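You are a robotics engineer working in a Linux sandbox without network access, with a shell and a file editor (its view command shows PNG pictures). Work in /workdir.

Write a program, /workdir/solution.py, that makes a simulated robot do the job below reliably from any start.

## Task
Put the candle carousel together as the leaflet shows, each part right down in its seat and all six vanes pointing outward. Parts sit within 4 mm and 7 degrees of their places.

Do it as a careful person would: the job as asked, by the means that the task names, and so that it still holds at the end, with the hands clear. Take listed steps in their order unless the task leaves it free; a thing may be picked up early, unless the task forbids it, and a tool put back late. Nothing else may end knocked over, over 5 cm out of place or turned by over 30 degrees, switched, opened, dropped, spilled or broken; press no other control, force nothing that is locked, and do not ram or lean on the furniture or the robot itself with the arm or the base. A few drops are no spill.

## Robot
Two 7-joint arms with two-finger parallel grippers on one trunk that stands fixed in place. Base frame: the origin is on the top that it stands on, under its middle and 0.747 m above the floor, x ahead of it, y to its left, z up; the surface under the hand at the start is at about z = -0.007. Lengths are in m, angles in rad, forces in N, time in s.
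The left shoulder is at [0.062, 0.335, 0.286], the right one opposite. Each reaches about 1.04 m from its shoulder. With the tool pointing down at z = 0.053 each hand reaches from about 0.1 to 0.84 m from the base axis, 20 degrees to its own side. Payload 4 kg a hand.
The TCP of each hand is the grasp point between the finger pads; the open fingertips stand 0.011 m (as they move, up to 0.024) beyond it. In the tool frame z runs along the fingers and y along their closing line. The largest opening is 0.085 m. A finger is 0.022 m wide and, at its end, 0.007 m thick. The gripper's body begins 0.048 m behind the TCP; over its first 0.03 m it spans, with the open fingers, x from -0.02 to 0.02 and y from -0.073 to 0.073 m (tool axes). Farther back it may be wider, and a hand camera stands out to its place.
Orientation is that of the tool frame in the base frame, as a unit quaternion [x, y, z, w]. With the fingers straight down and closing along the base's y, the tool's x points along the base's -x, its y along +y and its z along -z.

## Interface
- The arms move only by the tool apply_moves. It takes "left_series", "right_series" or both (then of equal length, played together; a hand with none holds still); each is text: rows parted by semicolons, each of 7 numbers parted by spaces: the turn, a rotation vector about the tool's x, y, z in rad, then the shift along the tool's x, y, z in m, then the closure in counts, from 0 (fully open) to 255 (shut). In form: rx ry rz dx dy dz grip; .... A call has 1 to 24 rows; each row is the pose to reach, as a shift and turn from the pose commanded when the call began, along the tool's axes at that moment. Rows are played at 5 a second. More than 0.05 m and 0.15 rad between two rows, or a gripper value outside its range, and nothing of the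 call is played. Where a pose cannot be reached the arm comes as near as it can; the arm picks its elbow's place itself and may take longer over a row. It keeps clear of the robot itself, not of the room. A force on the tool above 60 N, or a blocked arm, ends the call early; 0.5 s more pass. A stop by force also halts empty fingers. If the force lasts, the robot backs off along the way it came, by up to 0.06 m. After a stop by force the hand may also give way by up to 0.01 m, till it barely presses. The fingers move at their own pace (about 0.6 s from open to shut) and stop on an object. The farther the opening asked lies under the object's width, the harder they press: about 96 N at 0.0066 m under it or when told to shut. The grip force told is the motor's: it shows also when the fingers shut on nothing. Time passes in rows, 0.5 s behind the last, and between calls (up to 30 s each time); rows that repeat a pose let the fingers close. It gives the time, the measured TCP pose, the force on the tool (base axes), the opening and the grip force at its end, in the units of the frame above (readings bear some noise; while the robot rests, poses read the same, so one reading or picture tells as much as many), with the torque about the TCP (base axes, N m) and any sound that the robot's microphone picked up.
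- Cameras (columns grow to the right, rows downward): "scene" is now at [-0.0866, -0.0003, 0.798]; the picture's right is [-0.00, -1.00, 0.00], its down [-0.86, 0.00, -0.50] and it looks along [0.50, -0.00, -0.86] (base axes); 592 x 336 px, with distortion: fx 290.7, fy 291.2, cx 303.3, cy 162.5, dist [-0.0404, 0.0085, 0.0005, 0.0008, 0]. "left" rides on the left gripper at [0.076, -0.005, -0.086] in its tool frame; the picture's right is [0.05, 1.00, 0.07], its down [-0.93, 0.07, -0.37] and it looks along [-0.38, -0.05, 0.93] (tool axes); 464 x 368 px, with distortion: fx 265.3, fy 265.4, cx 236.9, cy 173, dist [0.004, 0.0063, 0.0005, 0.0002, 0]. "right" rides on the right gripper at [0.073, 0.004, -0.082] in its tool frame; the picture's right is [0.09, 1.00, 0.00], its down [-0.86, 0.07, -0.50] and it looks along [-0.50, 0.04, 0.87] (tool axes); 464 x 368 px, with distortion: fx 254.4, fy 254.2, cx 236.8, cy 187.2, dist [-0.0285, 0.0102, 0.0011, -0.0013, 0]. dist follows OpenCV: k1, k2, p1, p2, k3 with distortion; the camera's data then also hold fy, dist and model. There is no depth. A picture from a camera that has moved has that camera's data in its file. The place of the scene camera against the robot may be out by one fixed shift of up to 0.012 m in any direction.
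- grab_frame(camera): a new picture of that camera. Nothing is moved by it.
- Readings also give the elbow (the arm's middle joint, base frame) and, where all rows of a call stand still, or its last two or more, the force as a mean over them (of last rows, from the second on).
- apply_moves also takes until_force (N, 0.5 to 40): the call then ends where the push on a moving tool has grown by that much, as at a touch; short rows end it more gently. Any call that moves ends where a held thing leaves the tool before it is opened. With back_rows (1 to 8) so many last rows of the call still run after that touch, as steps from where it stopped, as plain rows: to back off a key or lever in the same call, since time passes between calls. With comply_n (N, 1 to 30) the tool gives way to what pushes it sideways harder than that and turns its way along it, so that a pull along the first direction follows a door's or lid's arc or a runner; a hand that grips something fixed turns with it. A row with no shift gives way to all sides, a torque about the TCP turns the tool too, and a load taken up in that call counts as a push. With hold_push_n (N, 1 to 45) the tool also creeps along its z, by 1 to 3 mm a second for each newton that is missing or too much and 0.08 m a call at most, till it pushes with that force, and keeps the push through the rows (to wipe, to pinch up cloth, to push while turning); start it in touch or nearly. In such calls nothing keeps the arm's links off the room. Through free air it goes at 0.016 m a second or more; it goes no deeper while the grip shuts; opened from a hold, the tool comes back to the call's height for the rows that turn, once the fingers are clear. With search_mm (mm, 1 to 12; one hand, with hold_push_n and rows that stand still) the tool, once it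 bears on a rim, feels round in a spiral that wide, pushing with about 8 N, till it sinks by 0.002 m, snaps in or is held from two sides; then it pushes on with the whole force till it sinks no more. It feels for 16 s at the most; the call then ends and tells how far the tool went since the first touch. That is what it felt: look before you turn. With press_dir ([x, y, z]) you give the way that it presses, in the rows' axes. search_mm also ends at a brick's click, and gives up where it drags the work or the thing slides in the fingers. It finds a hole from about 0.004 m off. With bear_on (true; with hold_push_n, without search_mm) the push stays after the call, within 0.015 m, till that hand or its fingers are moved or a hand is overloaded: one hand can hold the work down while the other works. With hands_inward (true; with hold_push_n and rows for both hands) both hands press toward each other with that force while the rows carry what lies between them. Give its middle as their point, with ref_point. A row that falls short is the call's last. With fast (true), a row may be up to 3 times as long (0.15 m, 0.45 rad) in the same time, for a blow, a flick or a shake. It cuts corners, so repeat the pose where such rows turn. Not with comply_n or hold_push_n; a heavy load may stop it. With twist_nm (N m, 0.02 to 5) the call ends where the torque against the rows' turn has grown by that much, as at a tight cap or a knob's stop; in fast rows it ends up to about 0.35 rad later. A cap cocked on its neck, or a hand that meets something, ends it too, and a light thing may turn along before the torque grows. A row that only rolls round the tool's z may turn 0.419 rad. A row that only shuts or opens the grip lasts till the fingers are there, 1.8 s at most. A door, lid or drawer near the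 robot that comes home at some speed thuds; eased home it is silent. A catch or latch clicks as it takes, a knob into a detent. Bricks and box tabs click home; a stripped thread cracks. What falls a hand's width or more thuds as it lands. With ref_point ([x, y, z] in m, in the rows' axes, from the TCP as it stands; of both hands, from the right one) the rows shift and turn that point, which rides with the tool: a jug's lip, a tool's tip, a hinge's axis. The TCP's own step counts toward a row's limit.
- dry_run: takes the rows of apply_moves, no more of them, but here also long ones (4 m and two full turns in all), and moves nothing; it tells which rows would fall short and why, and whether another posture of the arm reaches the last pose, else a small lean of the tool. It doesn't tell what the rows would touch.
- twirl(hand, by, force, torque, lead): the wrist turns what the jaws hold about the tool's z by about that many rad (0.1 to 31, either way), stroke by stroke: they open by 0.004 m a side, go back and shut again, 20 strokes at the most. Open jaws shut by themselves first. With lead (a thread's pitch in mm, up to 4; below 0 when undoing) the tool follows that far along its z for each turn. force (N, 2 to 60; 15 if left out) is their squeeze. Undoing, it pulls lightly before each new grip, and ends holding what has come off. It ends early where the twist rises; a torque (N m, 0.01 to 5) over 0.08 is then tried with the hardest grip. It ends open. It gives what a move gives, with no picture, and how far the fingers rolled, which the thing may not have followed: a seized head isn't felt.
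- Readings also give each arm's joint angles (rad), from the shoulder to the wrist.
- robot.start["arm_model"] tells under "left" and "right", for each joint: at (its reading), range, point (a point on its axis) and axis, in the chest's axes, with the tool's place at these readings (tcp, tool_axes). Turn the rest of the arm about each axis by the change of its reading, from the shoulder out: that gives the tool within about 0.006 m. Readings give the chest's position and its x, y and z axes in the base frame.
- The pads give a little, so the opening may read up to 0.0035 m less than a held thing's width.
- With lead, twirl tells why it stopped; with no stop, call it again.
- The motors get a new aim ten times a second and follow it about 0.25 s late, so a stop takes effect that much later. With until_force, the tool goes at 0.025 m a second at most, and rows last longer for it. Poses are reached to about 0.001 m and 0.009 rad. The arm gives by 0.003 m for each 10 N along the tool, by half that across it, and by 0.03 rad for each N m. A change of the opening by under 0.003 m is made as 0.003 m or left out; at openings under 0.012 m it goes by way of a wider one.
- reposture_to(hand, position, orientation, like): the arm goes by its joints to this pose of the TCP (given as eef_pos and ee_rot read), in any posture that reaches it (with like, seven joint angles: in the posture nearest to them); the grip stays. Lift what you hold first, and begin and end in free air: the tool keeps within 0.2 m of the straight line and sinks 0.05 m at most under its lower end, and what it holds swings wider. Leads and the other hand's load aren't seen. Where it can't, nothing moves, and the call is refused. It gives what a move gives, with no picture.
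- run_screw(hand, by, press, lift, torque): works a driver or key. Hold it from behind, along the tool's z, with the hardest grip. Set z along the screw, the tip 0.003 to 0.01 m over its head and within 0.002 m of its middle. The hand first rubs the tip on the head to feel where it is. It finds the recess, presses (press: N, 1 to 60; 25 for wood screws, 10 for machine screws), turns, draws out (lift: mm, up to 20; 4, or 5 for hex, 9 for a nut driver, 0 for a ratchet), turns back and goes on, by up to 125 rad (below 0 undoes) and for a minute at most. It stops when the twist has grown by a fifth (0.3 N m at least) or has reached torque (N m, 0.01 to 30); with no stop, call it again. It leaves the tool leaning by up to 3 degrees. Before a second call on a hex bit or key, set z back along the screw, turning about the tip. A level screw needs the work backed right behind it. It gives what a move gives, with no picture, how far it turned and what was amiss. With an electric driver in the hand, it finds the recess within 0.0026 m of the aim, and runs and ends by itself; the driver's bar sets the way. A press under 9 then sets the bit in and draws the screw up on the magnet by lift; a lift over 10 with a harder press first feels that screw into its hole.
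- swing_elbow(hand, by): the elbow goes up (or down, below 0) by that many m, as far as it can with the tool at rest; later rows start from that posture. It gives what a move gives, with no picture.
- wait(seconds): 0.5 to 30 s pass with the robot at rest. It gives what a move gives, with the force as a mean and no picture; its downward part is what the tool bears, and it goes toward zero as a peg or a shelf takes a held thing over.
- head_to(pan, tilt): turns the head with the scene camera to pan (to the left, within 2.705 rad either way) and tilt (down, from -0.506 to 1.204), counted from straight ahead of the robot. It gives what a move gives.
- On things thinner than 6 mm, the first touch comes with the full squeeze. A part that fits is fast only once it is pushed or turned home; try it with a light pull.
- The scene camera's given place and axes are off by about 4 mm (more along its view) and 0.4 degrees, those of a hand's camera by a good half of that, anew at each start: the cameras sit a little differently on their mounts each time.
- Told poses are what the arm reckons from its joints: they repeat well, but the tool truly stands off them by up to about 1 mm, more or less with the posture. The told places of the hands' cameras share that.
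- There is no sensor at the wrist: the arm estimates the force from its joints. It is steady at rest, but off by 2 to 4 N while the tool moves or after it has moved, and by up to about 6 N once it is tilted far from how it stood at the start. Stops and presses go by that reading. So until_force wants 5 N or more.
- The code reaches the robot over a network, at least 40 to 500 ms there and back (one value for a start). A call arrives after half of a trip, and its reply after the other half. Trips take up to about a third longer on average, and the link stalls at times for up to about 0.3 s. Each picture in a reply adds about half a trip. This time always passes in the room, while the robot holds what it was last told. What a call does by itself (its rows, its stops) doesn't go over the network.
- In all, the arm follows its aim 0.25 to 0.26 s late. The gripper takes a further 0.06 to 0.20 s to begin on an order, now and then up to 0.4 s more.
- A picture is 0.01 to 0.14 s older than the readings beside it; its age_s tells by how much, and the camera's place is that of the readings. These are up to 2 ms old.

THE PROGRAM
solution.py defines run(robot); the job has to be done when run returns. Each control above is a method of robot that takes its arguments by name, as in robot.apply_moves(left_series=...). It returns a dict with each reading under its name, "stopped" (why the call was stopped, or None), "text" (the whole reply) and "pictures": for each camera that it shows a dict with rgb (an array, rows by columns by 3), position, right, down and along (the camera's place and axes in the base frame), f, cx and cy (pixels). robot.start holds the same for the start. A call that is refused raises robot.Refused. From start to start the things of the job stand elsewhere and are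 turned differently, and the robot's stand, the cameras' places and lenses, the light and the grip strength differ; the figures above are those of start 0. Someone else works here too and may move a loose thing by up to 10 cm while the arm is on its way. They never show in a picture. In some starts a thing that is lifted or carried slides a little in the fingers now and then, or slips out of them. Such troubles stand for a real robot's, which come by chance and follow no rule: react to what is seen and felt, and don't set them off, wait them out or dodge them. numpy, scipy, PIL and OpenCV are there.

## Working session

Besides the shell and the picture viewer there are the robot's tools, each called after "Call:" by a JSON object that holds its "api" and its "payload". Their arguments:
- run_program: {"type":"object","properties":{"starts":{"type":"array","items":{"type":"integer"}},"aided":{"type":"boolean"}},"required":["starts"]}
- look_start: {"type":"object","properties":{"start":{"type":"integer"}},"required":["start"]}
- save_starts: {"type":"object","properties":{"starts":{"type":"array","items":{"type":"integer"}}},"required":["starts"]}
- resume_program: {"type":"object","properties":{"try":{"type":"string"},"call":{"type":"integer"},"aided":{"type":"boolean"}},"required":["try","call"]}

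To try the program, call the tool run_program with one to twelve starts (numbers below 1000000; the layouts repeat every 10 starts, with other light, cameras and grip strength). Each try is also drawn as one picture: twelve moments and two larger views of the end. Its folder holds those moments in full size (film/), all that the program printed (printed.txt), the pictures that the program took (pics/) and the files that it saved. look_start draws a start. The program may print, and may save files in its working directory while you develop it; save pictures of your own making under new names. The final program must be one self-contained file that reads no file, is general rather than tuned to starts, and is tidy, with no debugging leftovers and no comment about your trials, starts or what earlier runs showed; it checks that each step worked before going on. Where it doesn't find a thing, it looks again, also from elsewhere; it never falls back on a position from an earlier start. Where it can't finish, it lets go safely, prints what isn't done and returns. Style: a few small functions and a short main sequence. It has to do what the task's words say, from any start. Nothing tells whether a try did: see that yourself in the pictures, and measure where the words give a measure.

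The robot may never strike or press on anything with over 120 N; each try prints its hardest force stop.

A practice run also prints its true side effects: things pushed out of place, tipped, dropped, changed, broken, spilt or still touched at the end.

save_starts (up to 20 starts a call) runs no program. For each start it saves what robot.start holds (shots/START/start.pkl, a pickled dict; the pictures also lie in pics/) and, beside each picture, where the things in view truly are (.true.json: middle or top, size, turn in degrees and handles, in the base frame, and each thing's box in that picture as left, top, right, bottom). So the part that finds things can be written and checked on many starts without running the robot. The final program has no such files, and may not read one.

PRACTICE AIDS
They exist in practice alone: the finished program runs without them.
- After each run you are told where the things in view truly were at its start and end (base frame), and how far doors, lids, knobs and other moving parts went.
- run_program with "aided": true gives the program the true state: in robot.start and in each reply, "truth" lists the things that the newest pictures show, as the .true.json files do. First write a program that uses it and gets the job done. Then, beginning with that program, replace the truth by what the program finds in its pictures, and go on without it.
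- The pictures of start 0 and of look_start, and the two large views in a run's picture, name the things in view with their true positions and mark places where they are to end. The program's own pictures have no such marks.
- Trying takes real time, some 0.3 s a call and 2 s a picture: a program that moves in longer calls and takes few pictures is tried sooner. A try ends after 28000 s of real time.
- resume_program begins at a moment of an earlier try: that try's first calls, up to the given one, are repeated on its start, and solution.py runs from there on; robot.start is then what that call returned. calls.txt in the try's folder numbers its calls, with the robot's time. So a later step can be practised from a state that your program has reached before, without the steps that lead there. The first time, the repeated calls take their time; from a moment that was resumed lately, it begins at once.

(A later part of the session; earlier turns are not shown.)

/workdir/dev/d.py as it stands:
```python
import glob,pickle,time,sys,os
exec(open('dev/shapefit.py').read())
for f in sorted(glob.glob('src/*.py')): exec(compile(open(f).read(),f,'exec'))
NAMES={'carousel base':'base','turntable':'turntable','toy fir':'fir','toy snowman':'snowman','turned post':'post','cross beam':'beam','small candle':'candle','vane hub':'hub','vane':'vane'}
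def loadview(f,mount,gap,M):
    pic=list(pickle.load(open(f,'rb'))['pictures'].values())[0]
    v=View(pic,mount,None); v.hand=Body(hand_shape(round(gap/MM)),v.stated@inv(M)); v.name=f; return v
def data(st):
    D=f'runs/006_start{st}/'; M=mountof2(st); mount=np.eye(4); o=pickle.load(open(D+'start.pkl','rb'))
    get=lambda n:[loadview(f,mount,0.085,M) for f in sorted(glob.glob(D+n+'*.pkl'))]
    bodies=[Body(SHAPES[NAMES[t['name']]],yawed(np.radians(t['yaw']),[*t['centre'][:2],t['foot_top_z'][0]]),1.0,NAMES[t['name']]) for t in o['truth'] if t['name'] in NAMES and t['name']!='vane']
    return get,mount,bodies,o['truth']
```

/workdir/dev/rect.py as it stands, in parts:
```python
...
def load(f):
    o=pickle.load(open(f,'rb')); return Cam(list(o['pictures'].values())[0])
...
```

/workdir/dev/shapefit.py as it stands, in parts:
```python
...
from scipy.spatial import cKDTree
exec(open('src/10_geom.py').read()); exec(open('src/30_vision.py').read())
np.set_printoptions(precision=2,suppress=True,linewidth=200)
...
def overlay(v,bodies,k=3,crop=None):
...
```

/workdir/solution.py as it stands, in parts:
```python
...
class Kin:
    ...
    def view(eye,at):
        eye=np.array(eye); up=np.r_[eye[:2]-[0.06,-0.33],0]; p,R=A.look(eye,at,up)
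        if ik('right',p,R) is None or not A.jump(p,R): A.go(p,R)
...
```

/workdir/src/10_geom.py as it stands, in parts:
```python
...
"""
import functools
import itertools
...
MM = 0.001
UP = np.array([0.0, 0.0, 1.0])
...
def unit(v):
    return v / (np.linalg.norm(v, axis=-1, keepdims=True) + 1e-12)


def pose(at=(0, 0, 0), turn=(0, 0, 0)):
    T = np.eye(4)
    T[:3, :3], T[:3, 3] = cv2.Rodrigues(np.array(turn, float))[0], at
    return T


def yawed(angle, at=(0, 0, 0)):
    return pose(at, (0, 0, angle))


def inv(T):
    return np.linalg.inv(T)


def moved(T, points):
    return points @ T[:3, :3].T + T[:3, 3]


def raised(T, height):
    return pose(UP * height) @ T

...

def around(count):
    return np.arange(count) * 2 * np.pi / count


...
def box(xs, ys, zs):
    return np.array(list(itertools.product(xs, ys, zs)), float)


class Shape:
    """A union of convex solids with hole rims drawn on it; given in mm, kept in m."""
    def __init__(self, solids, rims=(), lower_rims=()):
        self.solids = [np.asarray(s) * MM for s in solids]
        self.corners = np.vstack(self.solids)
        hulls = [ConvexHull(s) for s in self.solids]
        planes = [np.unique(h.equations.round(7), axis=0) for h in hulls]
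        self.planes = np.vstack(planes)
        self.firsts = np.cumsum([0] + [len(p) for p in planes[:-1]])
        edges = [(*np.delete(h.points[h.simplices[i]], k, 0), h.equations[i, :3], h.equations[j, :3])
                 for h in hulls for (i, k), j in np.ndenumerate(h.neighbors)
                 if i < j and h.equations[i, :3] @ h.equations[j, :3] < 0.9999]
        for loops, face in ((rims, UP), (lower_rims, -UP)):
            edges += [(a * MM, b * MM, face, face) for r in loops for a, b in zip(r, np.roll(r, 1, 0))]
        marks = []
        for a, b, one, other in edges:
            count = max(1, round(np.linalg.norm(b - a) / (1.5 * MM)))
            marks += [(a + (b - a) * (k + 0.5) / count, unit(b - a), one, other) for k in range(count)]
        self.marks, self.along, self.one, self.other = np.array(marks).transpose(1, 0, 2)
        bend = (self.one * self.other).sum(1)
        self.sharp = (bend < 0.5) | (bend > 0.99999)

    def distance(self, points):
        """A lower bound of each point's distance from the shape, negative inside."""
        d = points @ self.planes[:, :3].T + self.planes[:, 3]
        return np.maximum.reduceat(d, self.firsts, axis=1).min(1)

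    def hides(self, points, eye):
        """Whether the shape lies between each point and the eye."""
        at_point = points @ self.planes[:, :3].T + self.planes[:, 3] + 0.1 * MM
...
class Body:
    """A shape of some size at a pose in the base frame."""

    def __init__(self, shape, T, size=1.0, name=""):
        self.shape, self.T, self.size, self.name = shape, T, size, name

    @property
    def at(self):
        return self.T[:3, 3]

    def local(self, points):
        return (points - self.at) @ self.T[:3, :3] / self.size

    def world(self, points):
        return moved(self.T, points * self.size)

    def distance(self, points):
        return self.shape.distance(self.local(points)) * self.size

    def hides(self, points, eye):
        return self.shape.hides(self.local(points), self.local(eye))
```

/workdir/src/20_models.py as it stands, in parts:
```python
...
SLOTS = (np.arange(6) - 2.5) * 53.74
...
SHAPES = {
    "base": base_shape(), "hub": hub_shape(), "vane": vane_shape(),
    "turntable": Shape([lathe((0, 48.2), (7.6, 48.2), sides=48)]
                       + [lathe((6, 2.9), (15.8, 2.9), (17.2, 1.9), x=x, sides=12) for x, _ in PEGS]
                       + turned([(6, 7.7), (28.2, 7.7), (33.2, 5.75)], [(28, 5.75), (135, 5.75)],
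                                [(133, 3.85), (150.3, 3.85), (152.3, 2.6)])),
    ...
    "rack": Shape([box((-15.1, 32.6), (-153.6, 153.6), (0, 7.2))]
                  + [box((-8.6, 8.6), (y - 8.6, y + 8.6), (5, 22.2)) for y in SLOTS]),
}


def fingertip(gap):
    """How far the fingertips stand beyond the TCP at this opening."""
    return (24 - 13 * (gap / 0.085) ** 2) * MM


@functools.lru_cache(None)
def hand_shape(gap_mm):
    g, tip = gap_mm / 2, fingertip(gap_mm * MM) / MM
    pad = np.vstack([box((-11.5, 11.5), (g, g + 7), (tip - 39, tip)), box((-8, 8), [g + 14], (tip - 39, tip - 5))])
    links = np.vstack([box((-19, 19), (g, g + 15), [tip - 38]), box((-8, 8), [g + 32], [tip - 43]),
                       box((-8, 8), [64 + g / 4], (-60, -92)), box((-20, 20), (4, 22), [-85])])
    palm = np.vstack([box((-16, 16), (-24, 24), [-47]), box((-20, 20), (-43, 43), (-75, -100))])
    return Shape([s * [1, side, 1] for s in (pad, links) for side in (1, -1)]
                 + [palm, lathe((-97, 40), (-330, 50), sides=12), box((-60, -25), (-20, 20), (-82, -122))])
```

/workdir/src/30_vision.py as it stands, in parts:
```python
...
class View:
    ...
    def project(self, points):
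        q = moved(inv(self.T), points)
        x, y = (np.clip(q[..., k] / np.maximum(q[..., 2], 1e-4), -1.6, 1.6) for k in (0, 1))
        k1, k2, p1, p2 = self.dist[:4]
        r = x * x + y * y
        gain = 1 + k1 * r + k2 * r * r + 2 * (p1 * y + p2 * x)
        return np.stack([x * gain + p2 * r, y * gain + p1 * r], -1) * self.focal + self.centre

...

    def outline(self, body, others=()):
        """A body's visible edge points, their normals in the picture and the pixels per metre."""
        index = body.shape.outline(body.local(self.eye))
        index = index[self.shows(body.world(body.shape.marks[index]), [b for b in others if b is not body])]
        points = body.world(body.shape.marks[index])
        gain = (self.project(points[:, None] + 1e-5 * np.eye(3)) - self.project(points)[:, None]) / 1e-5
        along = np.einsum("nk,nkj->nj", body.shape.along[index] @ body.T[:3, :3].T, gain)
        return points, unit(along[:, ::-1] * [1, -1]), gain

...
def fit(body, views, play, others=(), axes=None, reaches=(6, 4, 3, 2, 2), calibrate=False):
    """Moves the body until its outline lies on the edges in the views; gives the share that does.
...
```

View /workdir/v/a.png

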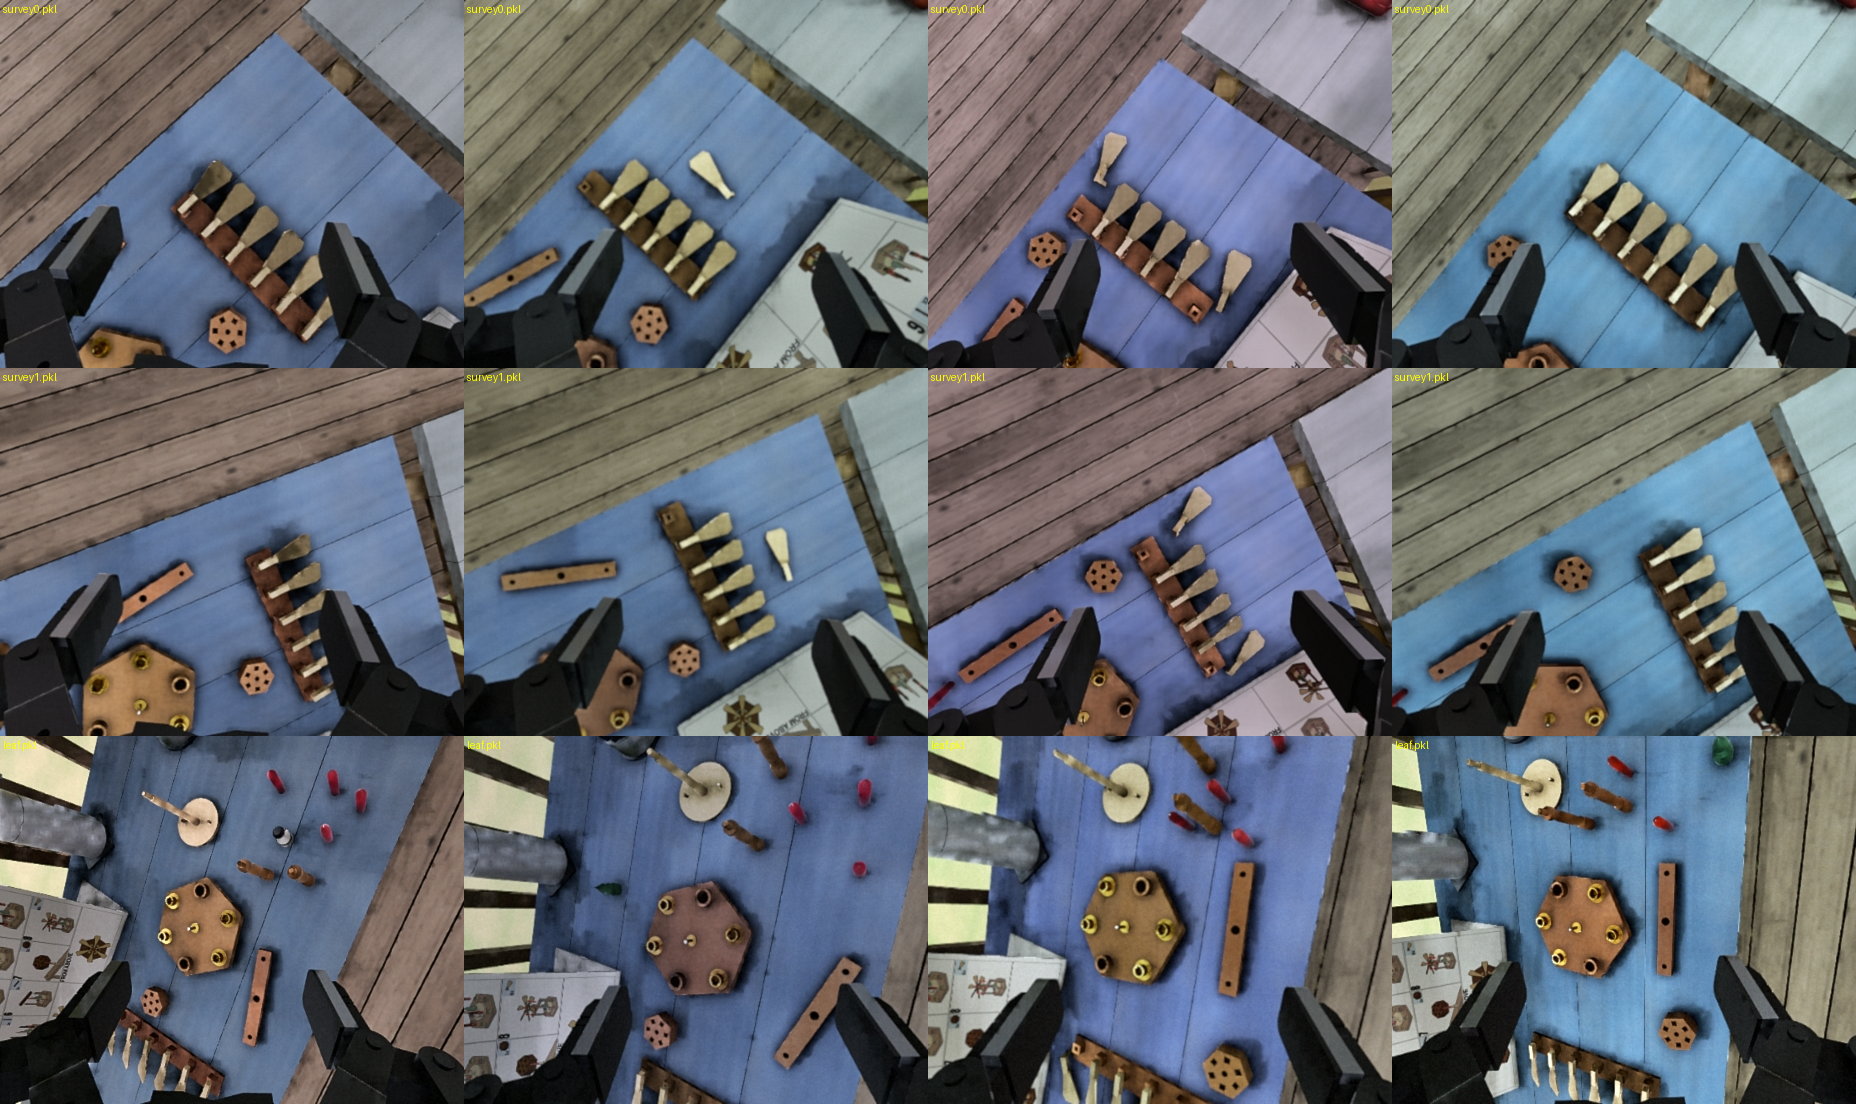

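```bash
cd /workdir && python - <<'E'
s=open('src/10_geom.py').read()
s=s.replace('''        self.sharp = (bend < 0.5) | (bend > 0.99999)
''','''        self.sharp = (bend < 0.5) | (bend > 0.99999)

    @functools.lru_cache(None)
    def cloud(self, near, far, count):
        """Points spread over the layer between two distances from the surface."""
        points = np.random.default_rng(0).uniform(self.corners.min(0) - far, self.corners.max(0) + far, (40 * count, 3))
        distance = self.distance(points)
        return points[(near < distance) & (distance < far)][:count]
''')
s=s.replace('''def moved(T, points):
    return points @ T[:3, :3].T + T[:3, 3]
''','''def moved(T, points):
    """Points as carried by one pose, or by each of a stack of poses."""
    if T.ndim == 3:
        return points @ T[:, :3, :3].transpose(0, 2, 1) + T[:, None, :3, 3]
    return points @ T[:3, :3].T + T[:3, 3]
''')
s=s.replace('''def around(count):''','''def aligning(a, b):
    """The shortest turn that takes direction a to direction b."""
    axis = np.cross(a, b) + [1e-9, 0, 0]
    return pose(turn=axis / np.linalg.norm(axis) * np.arctan2(np.linalg.norm(axis), np.dot(a, b)))


def around(count):''')
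open('src/10_geom.py','w').write(s)
s=open('src/20_models.py').read()
s=s.replace('''for y in SLOTS]),
}
''','''for y in SLOTS]),
    "leaflet": Shape([np.vstack([box((-0.62 * z - 12, -0.62 * z), (-220, 220), [z]) for z in (low, low + 20)])
                      for low in range(0, 260, 20)]),
}

# Colour, number, rotational symmetry, and the directions in the part that can point down at rest.
Kind = collections.namedtuple("Kind", "colour count symmetry downs")
KINDS = {
    "base": Kind("wood", 1, 2, [-UP]),
    "leaflet": Kind("white", 1, 1, [-UP]),
    "turntable": Kind("pale", 1, 36, [-UP, (0.95, 0, 0.3)]),
    "vane": Kind("pale", 6, 1, [(0.05, 0, -1), (0.2, 0.41, -0.89), (0.08, -0.42, 0.9), (-0.16, 0.98, -0.07)]),
    "rack": Kind("wood", 1, 1, [-UP]),
    "beam": Kind("wood", 1, 2, [-UP, (0, 1, 0)]),
    "hub": Kind("wood", 1, 6, [-UP, UP, (1, 0, 0)]),
    "candle": Kind("red", 4, 36, [-UP, (1, 0, 0)]),
    "post": Kind("wood", 2, 36, [-UP, (1, 0, 0.01)]),
    "fir": Kind("green", 1, 36, [-UP, (0.98, 0, 0.17)]),
    "snowman": Kind("white", 1, 36, [-UP, (1, 0, 0.06)]),
}
''')
s=s.replace("import functools","import collections\nimport functools")
open('src/20_models.py','w').write(s)
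s=open('src/10_geom.py').read().replace("import functools","import collections\nimport functools"); open('src/10_geom.py','w').write(s)
E
cat > src/40_search.py <<'E'
# ---------------------------------------------------------------- finding by colour and shape

# log(red / green), log(blue / green) and a fifth of the log brightness
COLOURS = [("table", (-0.3, 0.06, 0.96)), ("table", (-0.34, 0.2, 0.96)), ("table", (-0.18, 0.2, 0.96)),
           ("table", (-0.1, 0.33, 0.96)), ("table", (-0.18, 0.05, 0.7)), ("table", (-0.08, 0.15, 0.7)),
           ("green", (-0.5, -0.3, 0.78)), ("white", (-0.01, 0.02, 0.98)), ("pale", (0.08, -0.18, 1.02)),
           ("pale", (0.05, -0.33, 0.92)), ("wood", (0.32, -0.25, 0.9)), ("wood", (0.3, -0.38, 0.78)),
           ("red", (0.85, 0.2, 0.8))]


def tint(view, colour, known=()):
    """For each pixel, how surely it has the colour and how much it counts beside the known things."""
    logs = np.log(np.float32(view.rgb) + 10) @ np.float32([[1, 0, 1 / 15], [-1, -1, 1 / 15], [0, 1, 1 / 15]])
    gaps = [min_over([((logs - np.float32(c)) ** 2).sum(2) for name, c in COLOURS if (name == colour) == same])
            for same in (True, False)]
    sure = gaps[1] ** 2 / (gaps[0] ** 2 + gaps[1] ** 2)
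    layers = np.dstack([sure, np.ones_like(sure)])
    for body in known:
        cover = view.cover(body)
        layers[cover] = layers[cover][:, :1] * (KINDS[body.name].colour != colour)
    layers[view.cover(view.hand)] = 0
    return view, layers


def min_over(arrays):
    return functools.reduce(np.minimum, arrays)


def sample(view, layers, points):
    """Mean of the layers over each row of points."""
    uv = np.rint(view.project(points)).astype(np.int32)
    height, width = layers.shape[:2]
    padded = np.pad(layers, ((1, 1), (1, 1), (0, 0)))
    return padded[np.clip(uv[..., 1], -1, height) + 1, np.clip(uv[..., 0], -1, width) + 1].mean(1)


def likeness(body, poses, tints, count=120, rim=True):
    """For each pose, how fully the body shows its colour, less how much of it shows around the body."""
    width = max(3 * MM, 0.04 * np.ptp(body.shape.corners))
    shares = []
    for cloud in (body.shape.cloud(-1, 0, count), body.shape.cloud(width, 2.5 * width, count))[:1 + rim]:
        sure, seen = sum(sample(*t, moved(poses, cloud * body.size)) for t in tints).T
        shares.append(sure / (seen + 0.1))
    return shares[0] - 0.7 * sum(shares[1:])


def table_spots(views, height):
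    """Points 5 mm apart that cover the table top."""
    grid = np.dstack(np.meshgrid(np.arange(-0.1, 1.1, 5 * MM), np.arange(-0.8, 0.6, 5 * MM), height))
    sure, seen = sum(sample(*tint(v, "table"), grid.reshape(-1, 1, 3)) for v in views).T
    labels, _ = ndimage.label(ndimage.binary_opening((sure > 0.6 * seen).reshape(grid.shape[:2]), iterations=2))
    top = np.uint8(labels == 1 + np.bincount(labels.ravel(), minlength=2)[1:].argmax())
    return grid[cv2.fillConvexPoly(top, cv2.convexHull(cv2.findNonZero(top)), 1) > 0]


def rest_poses(body):
    """The ways the part can rest on the plane z = 0, with its middle over the origin."""
    for k, down in enumerate(KINDS[body.name].downs):
        T = aligning(unit(np.array(down)), -UP)
        x, y, _ = moved(T, body.shape.cloud(-1, 0, 120)).mean(0)
        racked = 8.6 * MM * (body.name == "vane" and k == 0)
        yield pose(np.multiply((-x, -y, racked - moved(T, body.shape.corners)[:, 2].min()), body.size)) @ T


def guesses(body, spots, tints):
    """The likeliest pose for each way of resting."""
    for k, rest in enumerate(rest_poses(body)):
        middle = moved(rest, body.shape.cloud(-1, 0, 120) * body.size).mean(0)
        sure, seen = sum(sample(*t, (spots + middle)[:, None]) for t in tints).T
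        places = spots[sure > 0.25 * seen + 0.1]
        if len(places):
            places = places[::1 + len(places) // 1500]
            turns = around(36)[:36 if k else 36 // KINDS[body.name].symmetry]
            poses = np.repeat([yawed(a) @ rest for a in turns], len(places), 0)
            poses[:, :3, 3] += np.tile(places, (len(turns), 1))
            poses = poses[np.argsort(-likeness(body, poses, tints, 12, rim=False))[:1500]]
            yield poses[likeness(body, poses, tints).argmax()]


def find(name, size, spots, views, known):
    """The best match for a part among all that is not known yet, and its score."""
    tints, found = [tint(v, KINDS[name].colour, known) for v in views], [(0, None)]
    for T in guesses(Body(SHAPES[name], None, size, name), spots, tints):
        for turn in {"base": around(6)[:3], "hub": around(24)[:4]}.get(name, [0]):
            body = Body(SHAPES[name], T @ yawed(turn), size, name)
            support = fit(body, views, (6, 6, 1, 0, 0, 8), known, reaches=(5, 4, 3, 2))
            like = likeness(body, body.T[None], tints, 400)[0]
            body.dbg = (round(like, 2), round(support, 2))
            found.append((like * support ** 0.5, body))
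    return max(found, key=lambda f: f[0])
E
python - <<'E'
s=open('/workdir/src/30_vision.py').read()
s=s.replace('''    def outline(self, body, others=()):''','''    def cover(self, body):
        """The pixels that a body takes up."""
        mask = np.zeros(self.rgb.shape[:2], np.uint8)
        for corners in map(body.world, body.shape.solids):
            if ((corners - self.eye) @ self.T[:3, 2]).min() > 0:
                cv2.fillConvexPoly(mask, cv2.convexHull(np.int32(self.project(corners).round())), 1)
        return cv2.dilate(mask, None) > 0

    def outline(self, body, others=()):''')
open('/workdir/src/30_vision.py','w').write(s)
E
cat > dev/det.py <<'E'
exec(open('dev/d.py').read())
cal=pickle.load(open('dev/cal.pkl','rb')); ims=[]
for st in map(int,sys.argv[1:]):
    get,mount,bodies,truth=data(st); mount[:],size,BT=cal[st]; V=get('survey'); t0=time.time()
    spots=table_spots(V,BT[2,3]); known=[]; print(st,len(spots))
    for n,k in KINDS.items():
        out=[]; t=time.time()
        for i in range(k.count):
            q,b=find(n,size,spots,V,known)
            if b is None: out.append('none'); continue
            c=b.world((b.shape.corners.min(0)+b.shape.corners.max(0))/2); e=min([np.linalg.norm(c-t_['centre']) for t_ in truth if NAMES.get(t_['name'])==n]+[9])
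            out.append(f'{q:.2f}({b.dbg[0]:.2f},{b.dbg[1]:.2f}) e{e/MM:.0f} t{np.degrees(np.arccos(b.T[2,2].clip(-1,1))):.0f}'); known.append(b)
        print('  ',n,' | '.join(out),f'{time.time()-t:.1f}s')
    print('   extra',*[f'{n}:{find(n,size,spots,V,known)[0]:.2f}' for n in KINDS])
    ims+=[overlay(V[i],known,1) for i in (1,2,5)]
grid(ims,3,'v/a.png' if int(sys.argv[1])<25 else 'v/b.png')
E
(python dev/det.py 20 21 22 > /tmp/o1 2>&1 &  python dev/det.py 25 26 29 > /tmp/o2 2>&1; wait); cat /tmp/o1 /tmp/o2
```

```text
20 27129
   base 0.17(0.47,0.13) e2 t0 2.4s
   leaflet 0.17(0.57,0.09) e9000 t0 1.8s
   turntable 0.21(0.65,0.10) e215 t108 1.3s
   vane 0.45(0.65,0.49) e51 t3 | 0.29(0.69,0.17) e267 t155 | 0.26(0.64,0.16) e370 t27 | 0.27(0.59,0.21) e107 t86 | 0.24(0.56,0.19) e295 t27 | 0.52(0.68,0.57) e2 t3 13.9s
   rack 0.23(0.58,0.16) e9000 t0 1.0s
   beam 0.61(0.76,0.65) e2 t0 0.9s
   hub 0.51(0.61,0.71) e2 t180 1.5s
   candle 0.58(0.70,0.68) e2 t0 | 0.57(0.71,0.65) e2 t0 | 0.64(0.75,0.74) e3 t0 | 0.54(0.66,0.67) e3 t0 2.5s
   post 0.55(0.75,0.54) e3 t0 | 0.53(0.75,0.49) e2 t0 1.7s
   fir 0.41(0.71,0.33) e3 t0 0.7s
   snowman 0.26(0.55,0.21) e670 t93 1.2s
   extra base:0.02 leaflet:0.14 turntable:0.16 vane:0.21 rack:0.10 beam:0.15 hub:0.26 candle:0.17 post:0.27 fir:0.27 snowman:0.22
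21 27566
   base 0.34(0.56,0.37) e1 t0 1.4s
   leaflet 0.17(0.49,0.13) e9000 t0 1.2s
   turntable 0.50(0.64,0.60) e1 t0 1.0s
   vane 0.50(0.68,0.55) e2 t3 | 0.52(0.68,0.58) e2 t3 | 0.47(0.69,0.45) e1 t3 | 0.51(0.69,0.55) e54 t3 | 0.55(0.71,0.61) e108 t3 | 0.51(0.65,0.61) e2 t3 12.7s
   rack 0.26(0.65,0.15) e9000 t0 0.9s
   beam 0.67(0.76,0.79) e1 t0 1.0s
   hub 0.48(0.55,0.76) e2 t0 1.5s
   candle 0.61(0.68,0.79) e3 t0 | 0.61(0.70,0.77) e2 t0 | 0.36(0.52,0.48) e207 t90 | 0.26(0.50,0.27) e150 t90 2.4s
   post 0.53(0.73,0.52) e2 t0 | 0.54(0.73,0.55) e3 t0 1.6s
   fir 0.35(0.61,0.33) e2 t0 0.6s
   snowman 0.23(0.53,0.19) e355 t0 1.0s
   extra base:0.07 leaflet:0.10 turntable:0.15 vane:0.27 rack:0.07 beam:0.30 hub:0.23 candle:0.21 post:0.29 fir:0.25 snowman:0.21
22 28443
   base 0.34(0.57,0.36) e1 t0 1.4s
   leaflet 0.19(0.52,0.14) e9000 t0 1.4s
   turntable 0.47(0.63,0.56) e1 t0 1.0s
   vane 0.51(0.70,0.52) e6 t155 | 0.48(0.68,0.49) e102 t3 | 0.45(0.69,0.42) e50 t3 | 0.44(0.69,0.41) e2 t3 | 0.45(0.67,0.44) e2 t3 | 0.47(0.68,0.46) e2 t3 13.3s
   rack 0.21(0.61,0.13) e9000 t0 0.9s
   beam 0.31(0.44,0.50) e2 t0 1.0s
   hub 0.50(0.63,0.63) e1 t0 1.6s
   candle 0.52(0.70,0.54) e2 t0 | 0.53(0.70,0.57) e2 t0 | 0.57(0.71,0.65) e2 t0 | 0.57(0.70,0.66) e2 t0 2.5s
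   post 0.40(0.56,0.50) e1 t0 | 0.23(0.56,0.16) e120 t0 1.4s
   fir 0.41(0.71,0.33) e1 t0 0.6s
   snowman 0.32(0.48,0.44) e2 t0 1.0s
   extra base:0.01 leaflet:0.09 turntable:0.16 vane:0.26 rack:0.02 beam:0.06 hub:0.09 candle:0.17 post:0.42 fir:0.21 snowman:0.17
25 26425
   base 0.27(0.52,0.27) e8 t0 2.6s
   leaflet 0.20(0.48,0.17) e9000 t0 1.9s
   turntable 0.39(0.51,0.60) e1 t0 1.3s
   vane 0.56(0.70,0.64) e137 t27 | 0.55(0.66,0.69) e2 t27 | 0.52(0.68,0.59) e1 t3 | 0.49(0.66,0.56) e54 t3 | 0.49(0.65,0.57) e1 t3 | 0.47(0.62,0.57) e1 t3 14.1s
   rack 0.48(0.73,0.43) e9000 t0 0.9s
   beam 0.62(0.75,0.68) e1 t0 1.0s
   hub 0.20(0.58,0.12) e462 t90 1.6s
   candle 0.62(0.72,0.76) e2 t0 | 0.49(0.67,0.55) e2 t0 | 0.59(0.71,0.70) e1 t0 | 0.21(0.47,0.19) e269 t90 2.7s
   post 0.56(0.76,0.53) e2 t0 | 0.52(0.76,0.47) e1 t0 1.9s
   fir 0.42(0.66,0.40) e2 t0 0.8s
   snowman 0.19(0.47,0.16) e577 t93 1.0s
   extra base:0.04 leaflet:0.11 turntable:0.16 vane:0.27 rack:0.10 beam:0.16 hub:0.53 candle:0.52 post:0.20 fir:0.28 snowman:0.18
26 25843
   base 0.20(0.49,0.16) e13 t0 2.0s
   leaflet 0.20(0.50,0.15) e9000 t0 1.6s
   turntable 0.19(0.56,0.12) e271 t0 1.0s
   vane 0.47(0.69,0.46) e184 t155 | 0.22(0.59,0.14) e321 t27 | 0.52(0.67,0.60) e3 t3 | 0.49(0.67,0.53) e2 t3 | 0.47(0.64,0.54) e54 t3 | 0.40(0.62,0.42) e2 t3 12.8s
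   rack 0.25(0.62,0.16) e9000 t0 0.7s
   beam 0.38(0.70,0.29) e2 t0 1.1s
   hub 0.52(0.61,0.73) e2 t0 1.7s
   candle 0.21(0.58,0.13) e157 t0 | 0.51(0.65,0.61) e2 t0 | 0.56(0.65,0.73) e1 t0 | 0.47(0.63,0.54) e3 t0 2.4s
   post 0.54(0.73,0.54) e3 t0 | 0.50(0.72,0.47) e3 t0 2.0s
   fir 0.46(0.73,0.39) e2 t0 0.6s
   snowman 0.25(0.51,0.23) e375 t0 1.2s
   extra base:0.02 leaflet:0.08 turntable:0.39 vane:0.35 rack:0.09 beam:0.30 hub:0.25 candle:0.52 post:0.30 fir:0.29 snowman:0.18
29 28644
   base 0.19(0.53,0.13) e6 t0 1.5s
   leaflet 0.15(0.51,0.09) e9000 t0 1.7s
   turntable 0.45(0.58,0.61) e1 t0 1.1s
   vane 0.51(0.67,0.58) e1 t3 | 0.54(0.71,0.59) e1 t3 | 0.48(0.65,0.55) e2 t3 | 0.29(0.73,0.15) e348 t155 | 0.51(0.66,0.59) e1 t3 | 0.50(0.66,0.58) e53 t3 12.6s
   rack 0.49(0.72,0.47) e9000 t0 0.8s
   beam 0.67(0.76,0.77) e1 t0 1.1s
   hub 0.19(0.53,0.13) e505 t180 1.7s
   candle 0.55(0.62,0.78) e2 t0 | 0.51(0.59,0.74) e3 t0 | 0.56(0.64,0.78) e2 t0 | 0.21(0.48,0.19) e293 t0 2.3s
   post 0.54(0.78,0.49) e1 t0 | 0.54(0.77,0.50) e1 t0 2.3s
   fir 0.42(0.74,0.33) e2 t0 0.8s
   snowman 0.19(0.45,0.17) e761 t0 1.4s
   extra base:0.02 leaflet:0.07 turntable:0.18 vane:0.21 rack:0.09 beam:0.14 hub:0.55 candle:0.49 post:0.30 fir:0.29 snowman:0.27
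```

View /workdir/v/a.png

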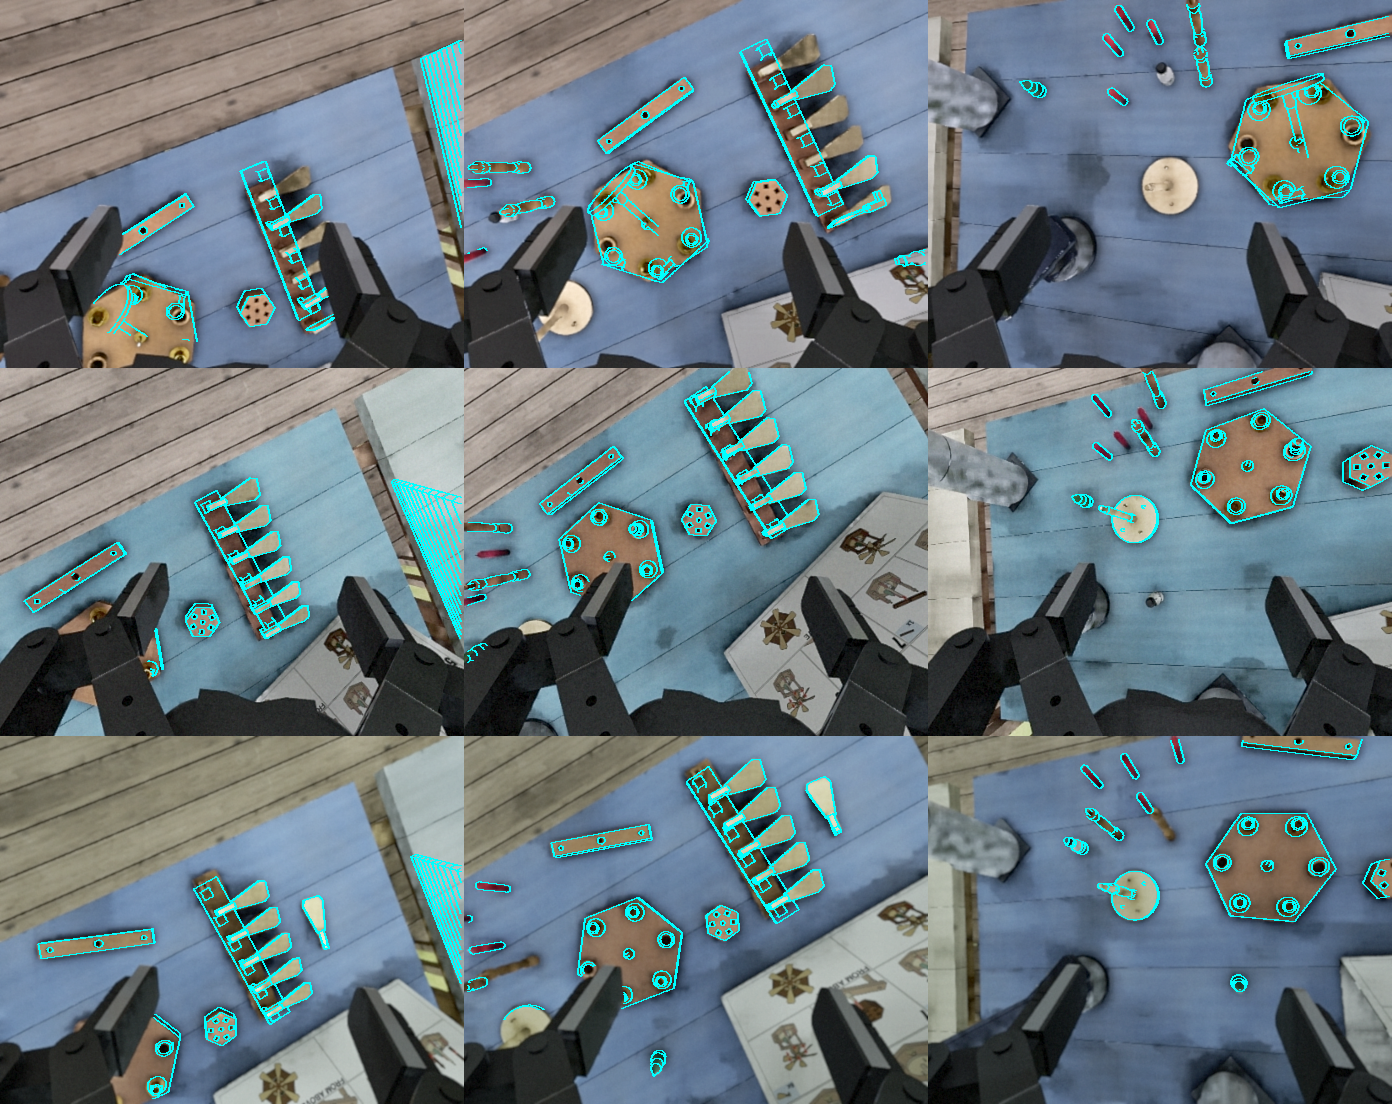

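```bash
cd /workdir && cat > src/40_search.py <<'E'
# ---------------------------------------------------------------- finding by colour and shape

# log(red / green), log(blue / green) and a fifth of the log brightness
COLOURS = {"table": [(-0.3, 0.06, 0.96), (-0.34, 0.2, 0.96), (-0.18, 0.2, 0.96), (-0.1, 0.33, 0.96),
                     (-0.18, 0.05, 0.7), (-0.08, 0.15, 0.7)],
           "green": [(-0.5, -0.3, 0.78)], "white": [(-0.01, 0.02, 0.98)], "red": [(0.85, 0.2, 0.8)],
           "pale": [(0.08, -0.18, 1.02), (0.03, -0.3, 0.92)], "wood": [(0.3, -0.25, 0.9), (0.28, -0.38, 0.8)]}


def tint(view, colour, known=()):
    """For each pixel, how surely it has the colour and how much it counts beside the known things."""
    logs = np.log(np.float32(view.rgb) + 10) @ np.float32([[1, 0, 1 / 15], [-1, -1, 1 / 15], [0, 1, 1 / 15]])
    near = {name: np.min([cv2.subtract(logs, (*c, 0)) ** 2 @ np.ones(3, np.float32) for c in shades], 0) ** -2
            for name, shades in COLOURS.items()}
    sure = near[colour] / sum(near.values())
    weight = 1 - np.float32(view.cover(view.hand, 3))
    for body in known:
        cover = view.cover(body, 1)
        sure[cover] *= sure[cover] * (KINDS[body.name].colour != colour)
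        weight[cover] *= 0.25 + 0.75 * sure[cover]
    return view, np.dstack([sure * weight, weight])


def sample(view, layers, points):
    """Mean of the layers over each row of points."""
    uv = np.rint(view.project(points)).astype(np.int32)
    height, width = layers.shape[:2]
    padded = np.pad(layers, ((1, 1), (1, 1), (0, 0)))
    return padded[np.clip(uv[..., 1], -1, height) + 1, np.clip(uv[..., 0], -1, width) + 1].mean(1)


def share(tints, points, unseen=0):
    """For each row of points, the share of the colour among what the views show there."""
    sure, seen = sum(sample(*t, points) for t in tints).T
    return (sure + 0.3 * unseen) / (seen + 0.3)


def likeness(body, tints):
    """How fully the body's silhouettes have its colour, less how much of it lies around them."""
    sums = np.zeros((2, 2))
    for view, layers in tints:
        inside, near, far = (view.cover(body, grow) for grow in (0, 1, 5))
        sums += [layers[part].sum(0) / (part.sum() + 20) for part in (inside, far & ~near)]
    return sums[0, 0] / (sums[0, 1] + 0.1) - (sums[1, 0] + 0.1) / (sums[1, 1] + 0.1)


def table_spots(views, height):
    """Points 5 mm apart that cover the table top."""
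    grid = np.dstack(np.meshgrid(np.arange(-0.1, 1.1, 5 * MM), np.arange(-0.8, 0.6, 5 * MM), height))
    blue = share([tint(v, "table") for v in views], grid.reshape(-1, 1, 3)).reshape(grid.shape[:2]) > 0.6
    labels, _ = ndimage.label(ndimage.binary_opening(blue, iterations=2))
    top = np.uint8(labels == 1 + np.bincount(labels.ravel(), minlength=2)[1:].argmax())
    return grid[cv2.fillConvexPoly(top, cv2.convexHull(cv2.findNonZero(top)), 1) > 0]


def rest_poses(name, size):
    """The ways a part can rest on the plane z = 0, with its middle over the origin."""
    for k, down in enumerate(KINDS[name].downs):
        T = aligning(unit(np.array(down)), -UP)
        x, y, _ = moved(T, SHAPES[name].cloud(-1, 0)).mean(0)
        racked = 8.6 * MM * (name == "vane" and k == 0)
        yield pose(np.multiply((-x, -y, racked - moved(T, SHAPES[name].corners)[:, 2].min()), size)) @ T


def guesses(body, spots, tints, count):
    """The likeliest poses, apart from each other, of a body that rests as it does now."""
    width = max(2 * MM, 0.02 * np.ptp(body.shape.corners))
    core, rim = body.shape.cloud(-1, 0), body.shape.cloud(width, 3 * width)
    core, rim = body.world(core[:150]), body.world(rim[~body.shape.hides(rim, body.local(UP))][:150])

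    def ranked(poses, points):
        score = share(tints, moved(poses, core[:points])) - 0.6 * share(tints, moved(poses, rim[:points]), 1)
        return poses[np.argsort(-score)]

    places = spots[share(tints, (spots + core.mean(0))[:, None]) > 0.25]
    turns = around(36)[:36 // KINDS[body.name].symmetry if body.T[2, 2] > 0.999 else 36]
    poses = placings(places[::1 + len(places) * len(turns) // 30000], turns)
    poses = ranked(ranked(poses, 12)[:2500], 80)
    nearby = placings(box(*[(-4, -2, 0, 2, 4)] * 2, [0]) * width / 2, np.radians([-6, -3, 0, 3, 6]))
    for _ in range(count):
        if len(poses):
            yield ranked(poses[0] @ nearby, 150)[0] @ body.T
            poses = poses[np.linalg.norm(poses[:, :2, 3] - poses[0, :2, 3], axis=1) > 0.02]


def find(name, size, spots, views, known, count=1):
    """The best matches for a part among all that is not known yet."""
    tints, found = [tint(v, KINDS[name].colour, known) for v in views], []
    for rest in rest_poses(name, size):
        for T in guesses(Body(SHAPES[name], rest, size, name), spots, tints, count + 1):
            for turn in around(6)[:3 if name == "base" else 1]:
                body = Body(SHAPES[name], T @ yawed(turn), size, name)
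                support = fit(body, views, (4, 4, 1, 0, 0, 5), known, reaches=(5, 4, 3, 2))
                body.dbg = (likeness(body, tints), support)
                found.append((likeness(body, tints) * support ** 0.5, body))
    best = []
    for score, body in sorted(found, key=lambda f: -f[0]):
        if not any(overlap(body, other) for other in best + list(known)):
            body.score = score
            best.append(body)
    return best[:count + 1]


def overlap(one, other):
    return (other.distance(one.world(one.shape.cloud(-1, 0))) < 2 * MM).mean() > 0.15 or (
        one.name == other.name and np.linalg.norm((one.middle - other.middle)[:2]) < 0.012)
E
python - <<'E'
s=open('/workdir/src/10_geom.py').read()
a=s.index("    @functools.lru_cache(None)\n    def cloud"); b=s.index("    def distance(self, points):\n        \"\"\"A lower")
s=s[:a]+'''    @functools.lru_cache(None)
    def cloud(self, near, far):
        """Points spread over the layer between two distances from the surface."""
        points = np.random.default_rng(0).uniform(self.corners.min(0) - far, self.corners.max(0) + far, (8000, 3))
        distance = self.distance(points)
        return points[(near < distance) & (distance < far)][:600]

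'''+s[b:]
s=s.replace('''def inv(T):''','''def placings(places, turns):
    """A stack of poses: every turn about the vertical at every place."""
    poses = np.repeat([yawed(a) for a in turns], len(places), 0)
    poses[:, :3, 3] = np.tile(places, (len(turns), 1))
    return poses


def inv(T):''')
s=s.replace('''    def local(self, points):''','''    @property
    def middle(self):
        return self.world(self.shape.cloud(-1, 0).mean(0))

    def local(self, points):''')
open('/workdir/src/10_geom.py','w').write(s)
s=open('/workdir/src/30_vision.py').read()
s=s.replace('def cover(self, body):\n        """The pixels that a body takes up."""','def cover(self, body, grow):\n        """The pixels that a body takes up, with a border."""').replace("cv2.dilate(mask, None) > 0","cv2.dilate(mask, None, iterations=grow) > 0")
open('/workdir/src/30_vision.py','w').write(s)
E
cat > dev/det.py <<'E'
exec(open('dev/d.py').read())
cal=pickle.load(open('dev/cal.pkl','rb')); ims=[]
for st in map(int,sys.argv[1:]):
    get,mount,bodies,truth=data(st); mount[:],size,BT=cal[st]; V=get('survey'); t0=time.time()
    spots=table_spots(V,BT[2,3]); known=[]; print(st,len(spots))
    for n,k in KINDS.items():
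        out=[]; t=time.time(); F=find(n,size,spots,V,known,k.count); known+=F[:k.count]
        for b in F:
            c=b.world((b.shape.corners.min(0)+b.shape.corners.max(0))/2); e=min([np.linalg.norm(c-t_['centre']) for t_ in truth if NAMES.get(t_['name'])==n]+[9])
            out.append(f'{b.dbg[0]:.2f},{b.dbg[1]:.2f} e{e/MM:.0f} t{np.degrees(np.arccos(b.T[2,2].clip(-1,1))):.0f}'.replace('0.','.'))
        print('  ',n,' | '.join(out),f'{time.time()-t:.1f}s')
    ims+=[overlay(V[i],known,1) for i in (1,2,5)]
grid(ims,3,'v/a.png' if int(sys.argv[1])<25 else 'v/b.png')
E
(python dev/det.py 20 21 22 > /tmp/o1 2>&1 &  python dev/det.py 25 26 29 > /tmp/o2 2>&1; wait); cat /tmp/o1 /tmp/o2
```

```text
20 26963
   base .66,.13 e8 t0 4.1s
   leaflet .26,.13 e9000 t0 3.3s
   turntable .80,.52 e2 t0 | .36,.07 e62 t108 1.3s
   vane .75,.57 e2 t3 | .76,.50 e51 t3 | .71,.56 e3 t3 | .63,.51 e103 t3 | .62,.49 e3 t3 | .52,.49 e2 t3 | .68,.27 e61 t27 3.6s
   rack .68,.29 e9000 t0 1.0s
   beam .85,.64 e2 t0 1.2s
   hub .76,.72 e2 t0 1.6s
   candle .59,.74 e3 t0 | .62,.64 e2 t0 | .55,.68 e2 t0 | .50,.67 e3 t0 1.2s
   post .71,.54 e3 t0 | .72,.49 e2 t0 | .38,.17 e512 t91 1.5s
   fir .65,.34 e3 t0 0.9s
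   snowman .47,.50 e3 t0 | .45,.17 e412 t93 1.6s
21 27397
   base .78,.24 e5 t0 4.0s
   leaflet .07,.11 e9000 t0 3.3s
   turntable .82,.61 e1 t0 | .24,.10 e573 t108 1.3s
   vane .80,.62 e2 t3 | .80,.61 e108 t3 | .77,.66 e2 t3 | .78,.62 e54 t3 | .73,.64 e2 t3 | .78,.55 e2 t3 | .58,.26 e59 t155 4.1s
   rack .67,.34 e9000 t0 1.3s
   beam .80,.80 e1 t0 1.5s
   hub .70,.75 e2 t180 1.8s
   candle .49,.77 e2 t0 | .48,.81 e3 t0 | .48,.66 e2 t0 | .35,.57 e2 t0 | .02,.21 e18 t0 1.1s
   post .65,.55 e3 t0 | .65,.53 e2 t0 | .31,.27 e485 t91 1.4s
   fir .76,.34 e2 t0 1.0s
   snowman .37,.16 e597 t93 | .36,.12 e682 t0 1.6s
22 28412
   base .84,.45 e1 t0 4.4s
   leaflet .49,.10 e9000 t0 | .15,.08 e9000 t0 2.3s
   turntable .81,.56 e1 t0 | .41,.08 e68 t108 1.3s
   vane .80,.60 e2 t27 | .80,.49 e102 t3 | .84,.44 e50 t3 | .81,.45 e2 t3 | .82,.43 e2 t3 | .79,.46 e2 t3 | .51,.15 e57 t155 3.8s
   rack .63,.27 e9000 t0 1.2s
   beam .63,.64 e1 t0 1.3s
   hub .78,.64 e1 t0 1.6s
   candle .57,.66 e2 t0 | .55,.57 e2 t0 | .50,.66 e2 t0 | .50,.54 e2 t0 | .08,.25 e16 t0 1.2s
   post .50,.54 e1 t0 | .48,.50 e1 t0 | .27,.22 e485 t91 1.2s
   fir .58,.36 e1 t0 0.8s
   snowman .50,.44 e2 t0 | .42,.13 e534 t93 1.2s
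25 26398
   base .84,.29 e1 t0 4.5s
   leaflet .26,.07 e9000 t0 | .11,.16 e9000 t0 2.0s
   turntable .63,.61 e2 t0 | .20,.09 e549 t108 1.2s
   vane .75,.64 e137 t27 | .75,.59 e1 t3 | .69,.68 e2 t27 | .73,.57 e1 t3 | .71,.57 e1 t3 | .69,.55 e54 t3 | .30,.11 e53 t86 3.2s
   rack .76,.43 e9000 t0 1.2s
   beam .79,.68 e1 t0 1.5s
   hub .82,.72 e1 t0 1.9s
   candle .61,.70 e1 t0 | .57,.77 e2 t0 | .56,.55 e2 t0 | .40,.50 e1 t0 | .11,.38 e14 t0 1.2s
   post .71,.47 e1 t0 | .67,.53 e2 t0 | .24,.21 e539 t91 1.5s
   fir .52,.40 e2 t0 0.8s
   snowman .43,.13 e541 t93 | .27,.11 e473 t0 1.6s
26 25611
   base .69,.13 e2 t0 3.6s
   leaflet .24,.15 e9000 t0 3.0s
   turntable .72,.55 e5 t0 | .22,.08 e543 t108 1.8s
   vane .79,.60 e3 t3 | .79,.57 e3 t3 | .74,.58 e54 t3 | .70,.55 e3 t3 | .67,.59 e2 t3 | .66,.58 e186 t27 | .55,.20 e16 t155 3.3s
   rack .68,.27 e9000 t0 1.1s
   beam .82,.69 e3 t0 1.4s
   hub .80,.73 e2 t0 2.1s
   candle .56,.73 e1 t0 | .57,.63 e2 t0 | .50,.64 e1 t0 | .52,.58 e2 t0 1.1s
   post .61,.54 e2 t0 | .64,.46 e3 t0 | .34,.20 e544 t91 1.3s
   fir .69,.38 e2 t0 0.8s
   snowman .53,.32 e2 t0 | .36,.16 e447 t0 1.5s
29 28586
   base .84,.31 e4 t0 3.3s
   leaflet .41,.09 e9000 t0 | .11,.06 e9000 t0 2.8s
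   turntable .79,.55 e1 t0 | .24,.10 e617 t108 1.4s
   vane .74,.67 e1 t3 | .78,.59 e1 t3 | .72,.60 e53 t3 | .71,.58 e1 t3 | .64,.59 e1 t3 | .54,.55 e107 t3 | .45,.21 e111 t155 4.2s
   rack .75,.38 e9000 t0 1.2s
   beam .85,.77 e1 t0 1.5s
   hub .81,.77 e1 t0 1.9s
   candle .44,.78 e2 t0 | .42,.77 e2 t0 | .42,.74 e3 t0 | .32,.65 e2 t0 | .04,.27 e15 t0 1.1s
   post .74,.50 e1 t0 | .73,.51 e1 t0 | .25,.30 e458 t91 1.4s
   fir .79,.32 e2 t0 0.7s
   snowman .44,.14 e446 t0 | .35,.12 e370 t93 1.3s
```

```bash
cd /workdir && cat > dev/tv.py <<'E'
exec(open('dev/d.py').read())
PAL=dict(table=(0,0,120),green=(0,255,0),white=(255,255,255),red=(255,0,0),pale=(255,255,0),wood=(150,80,20)); ims=[]
for st in (20,21,22,25,28,29):
    get,mount,bodies,truth=data(st); V=get('survey')
    for i in (2,5): ims.append(sum(tint(V[i],c)[1][...,:1]*np.array(p) for c,p in PAL.items()).astype('u1'))
grid(ims,4,'v/a.png')
E
python dev/tv.py
```

```text
(no output)
```

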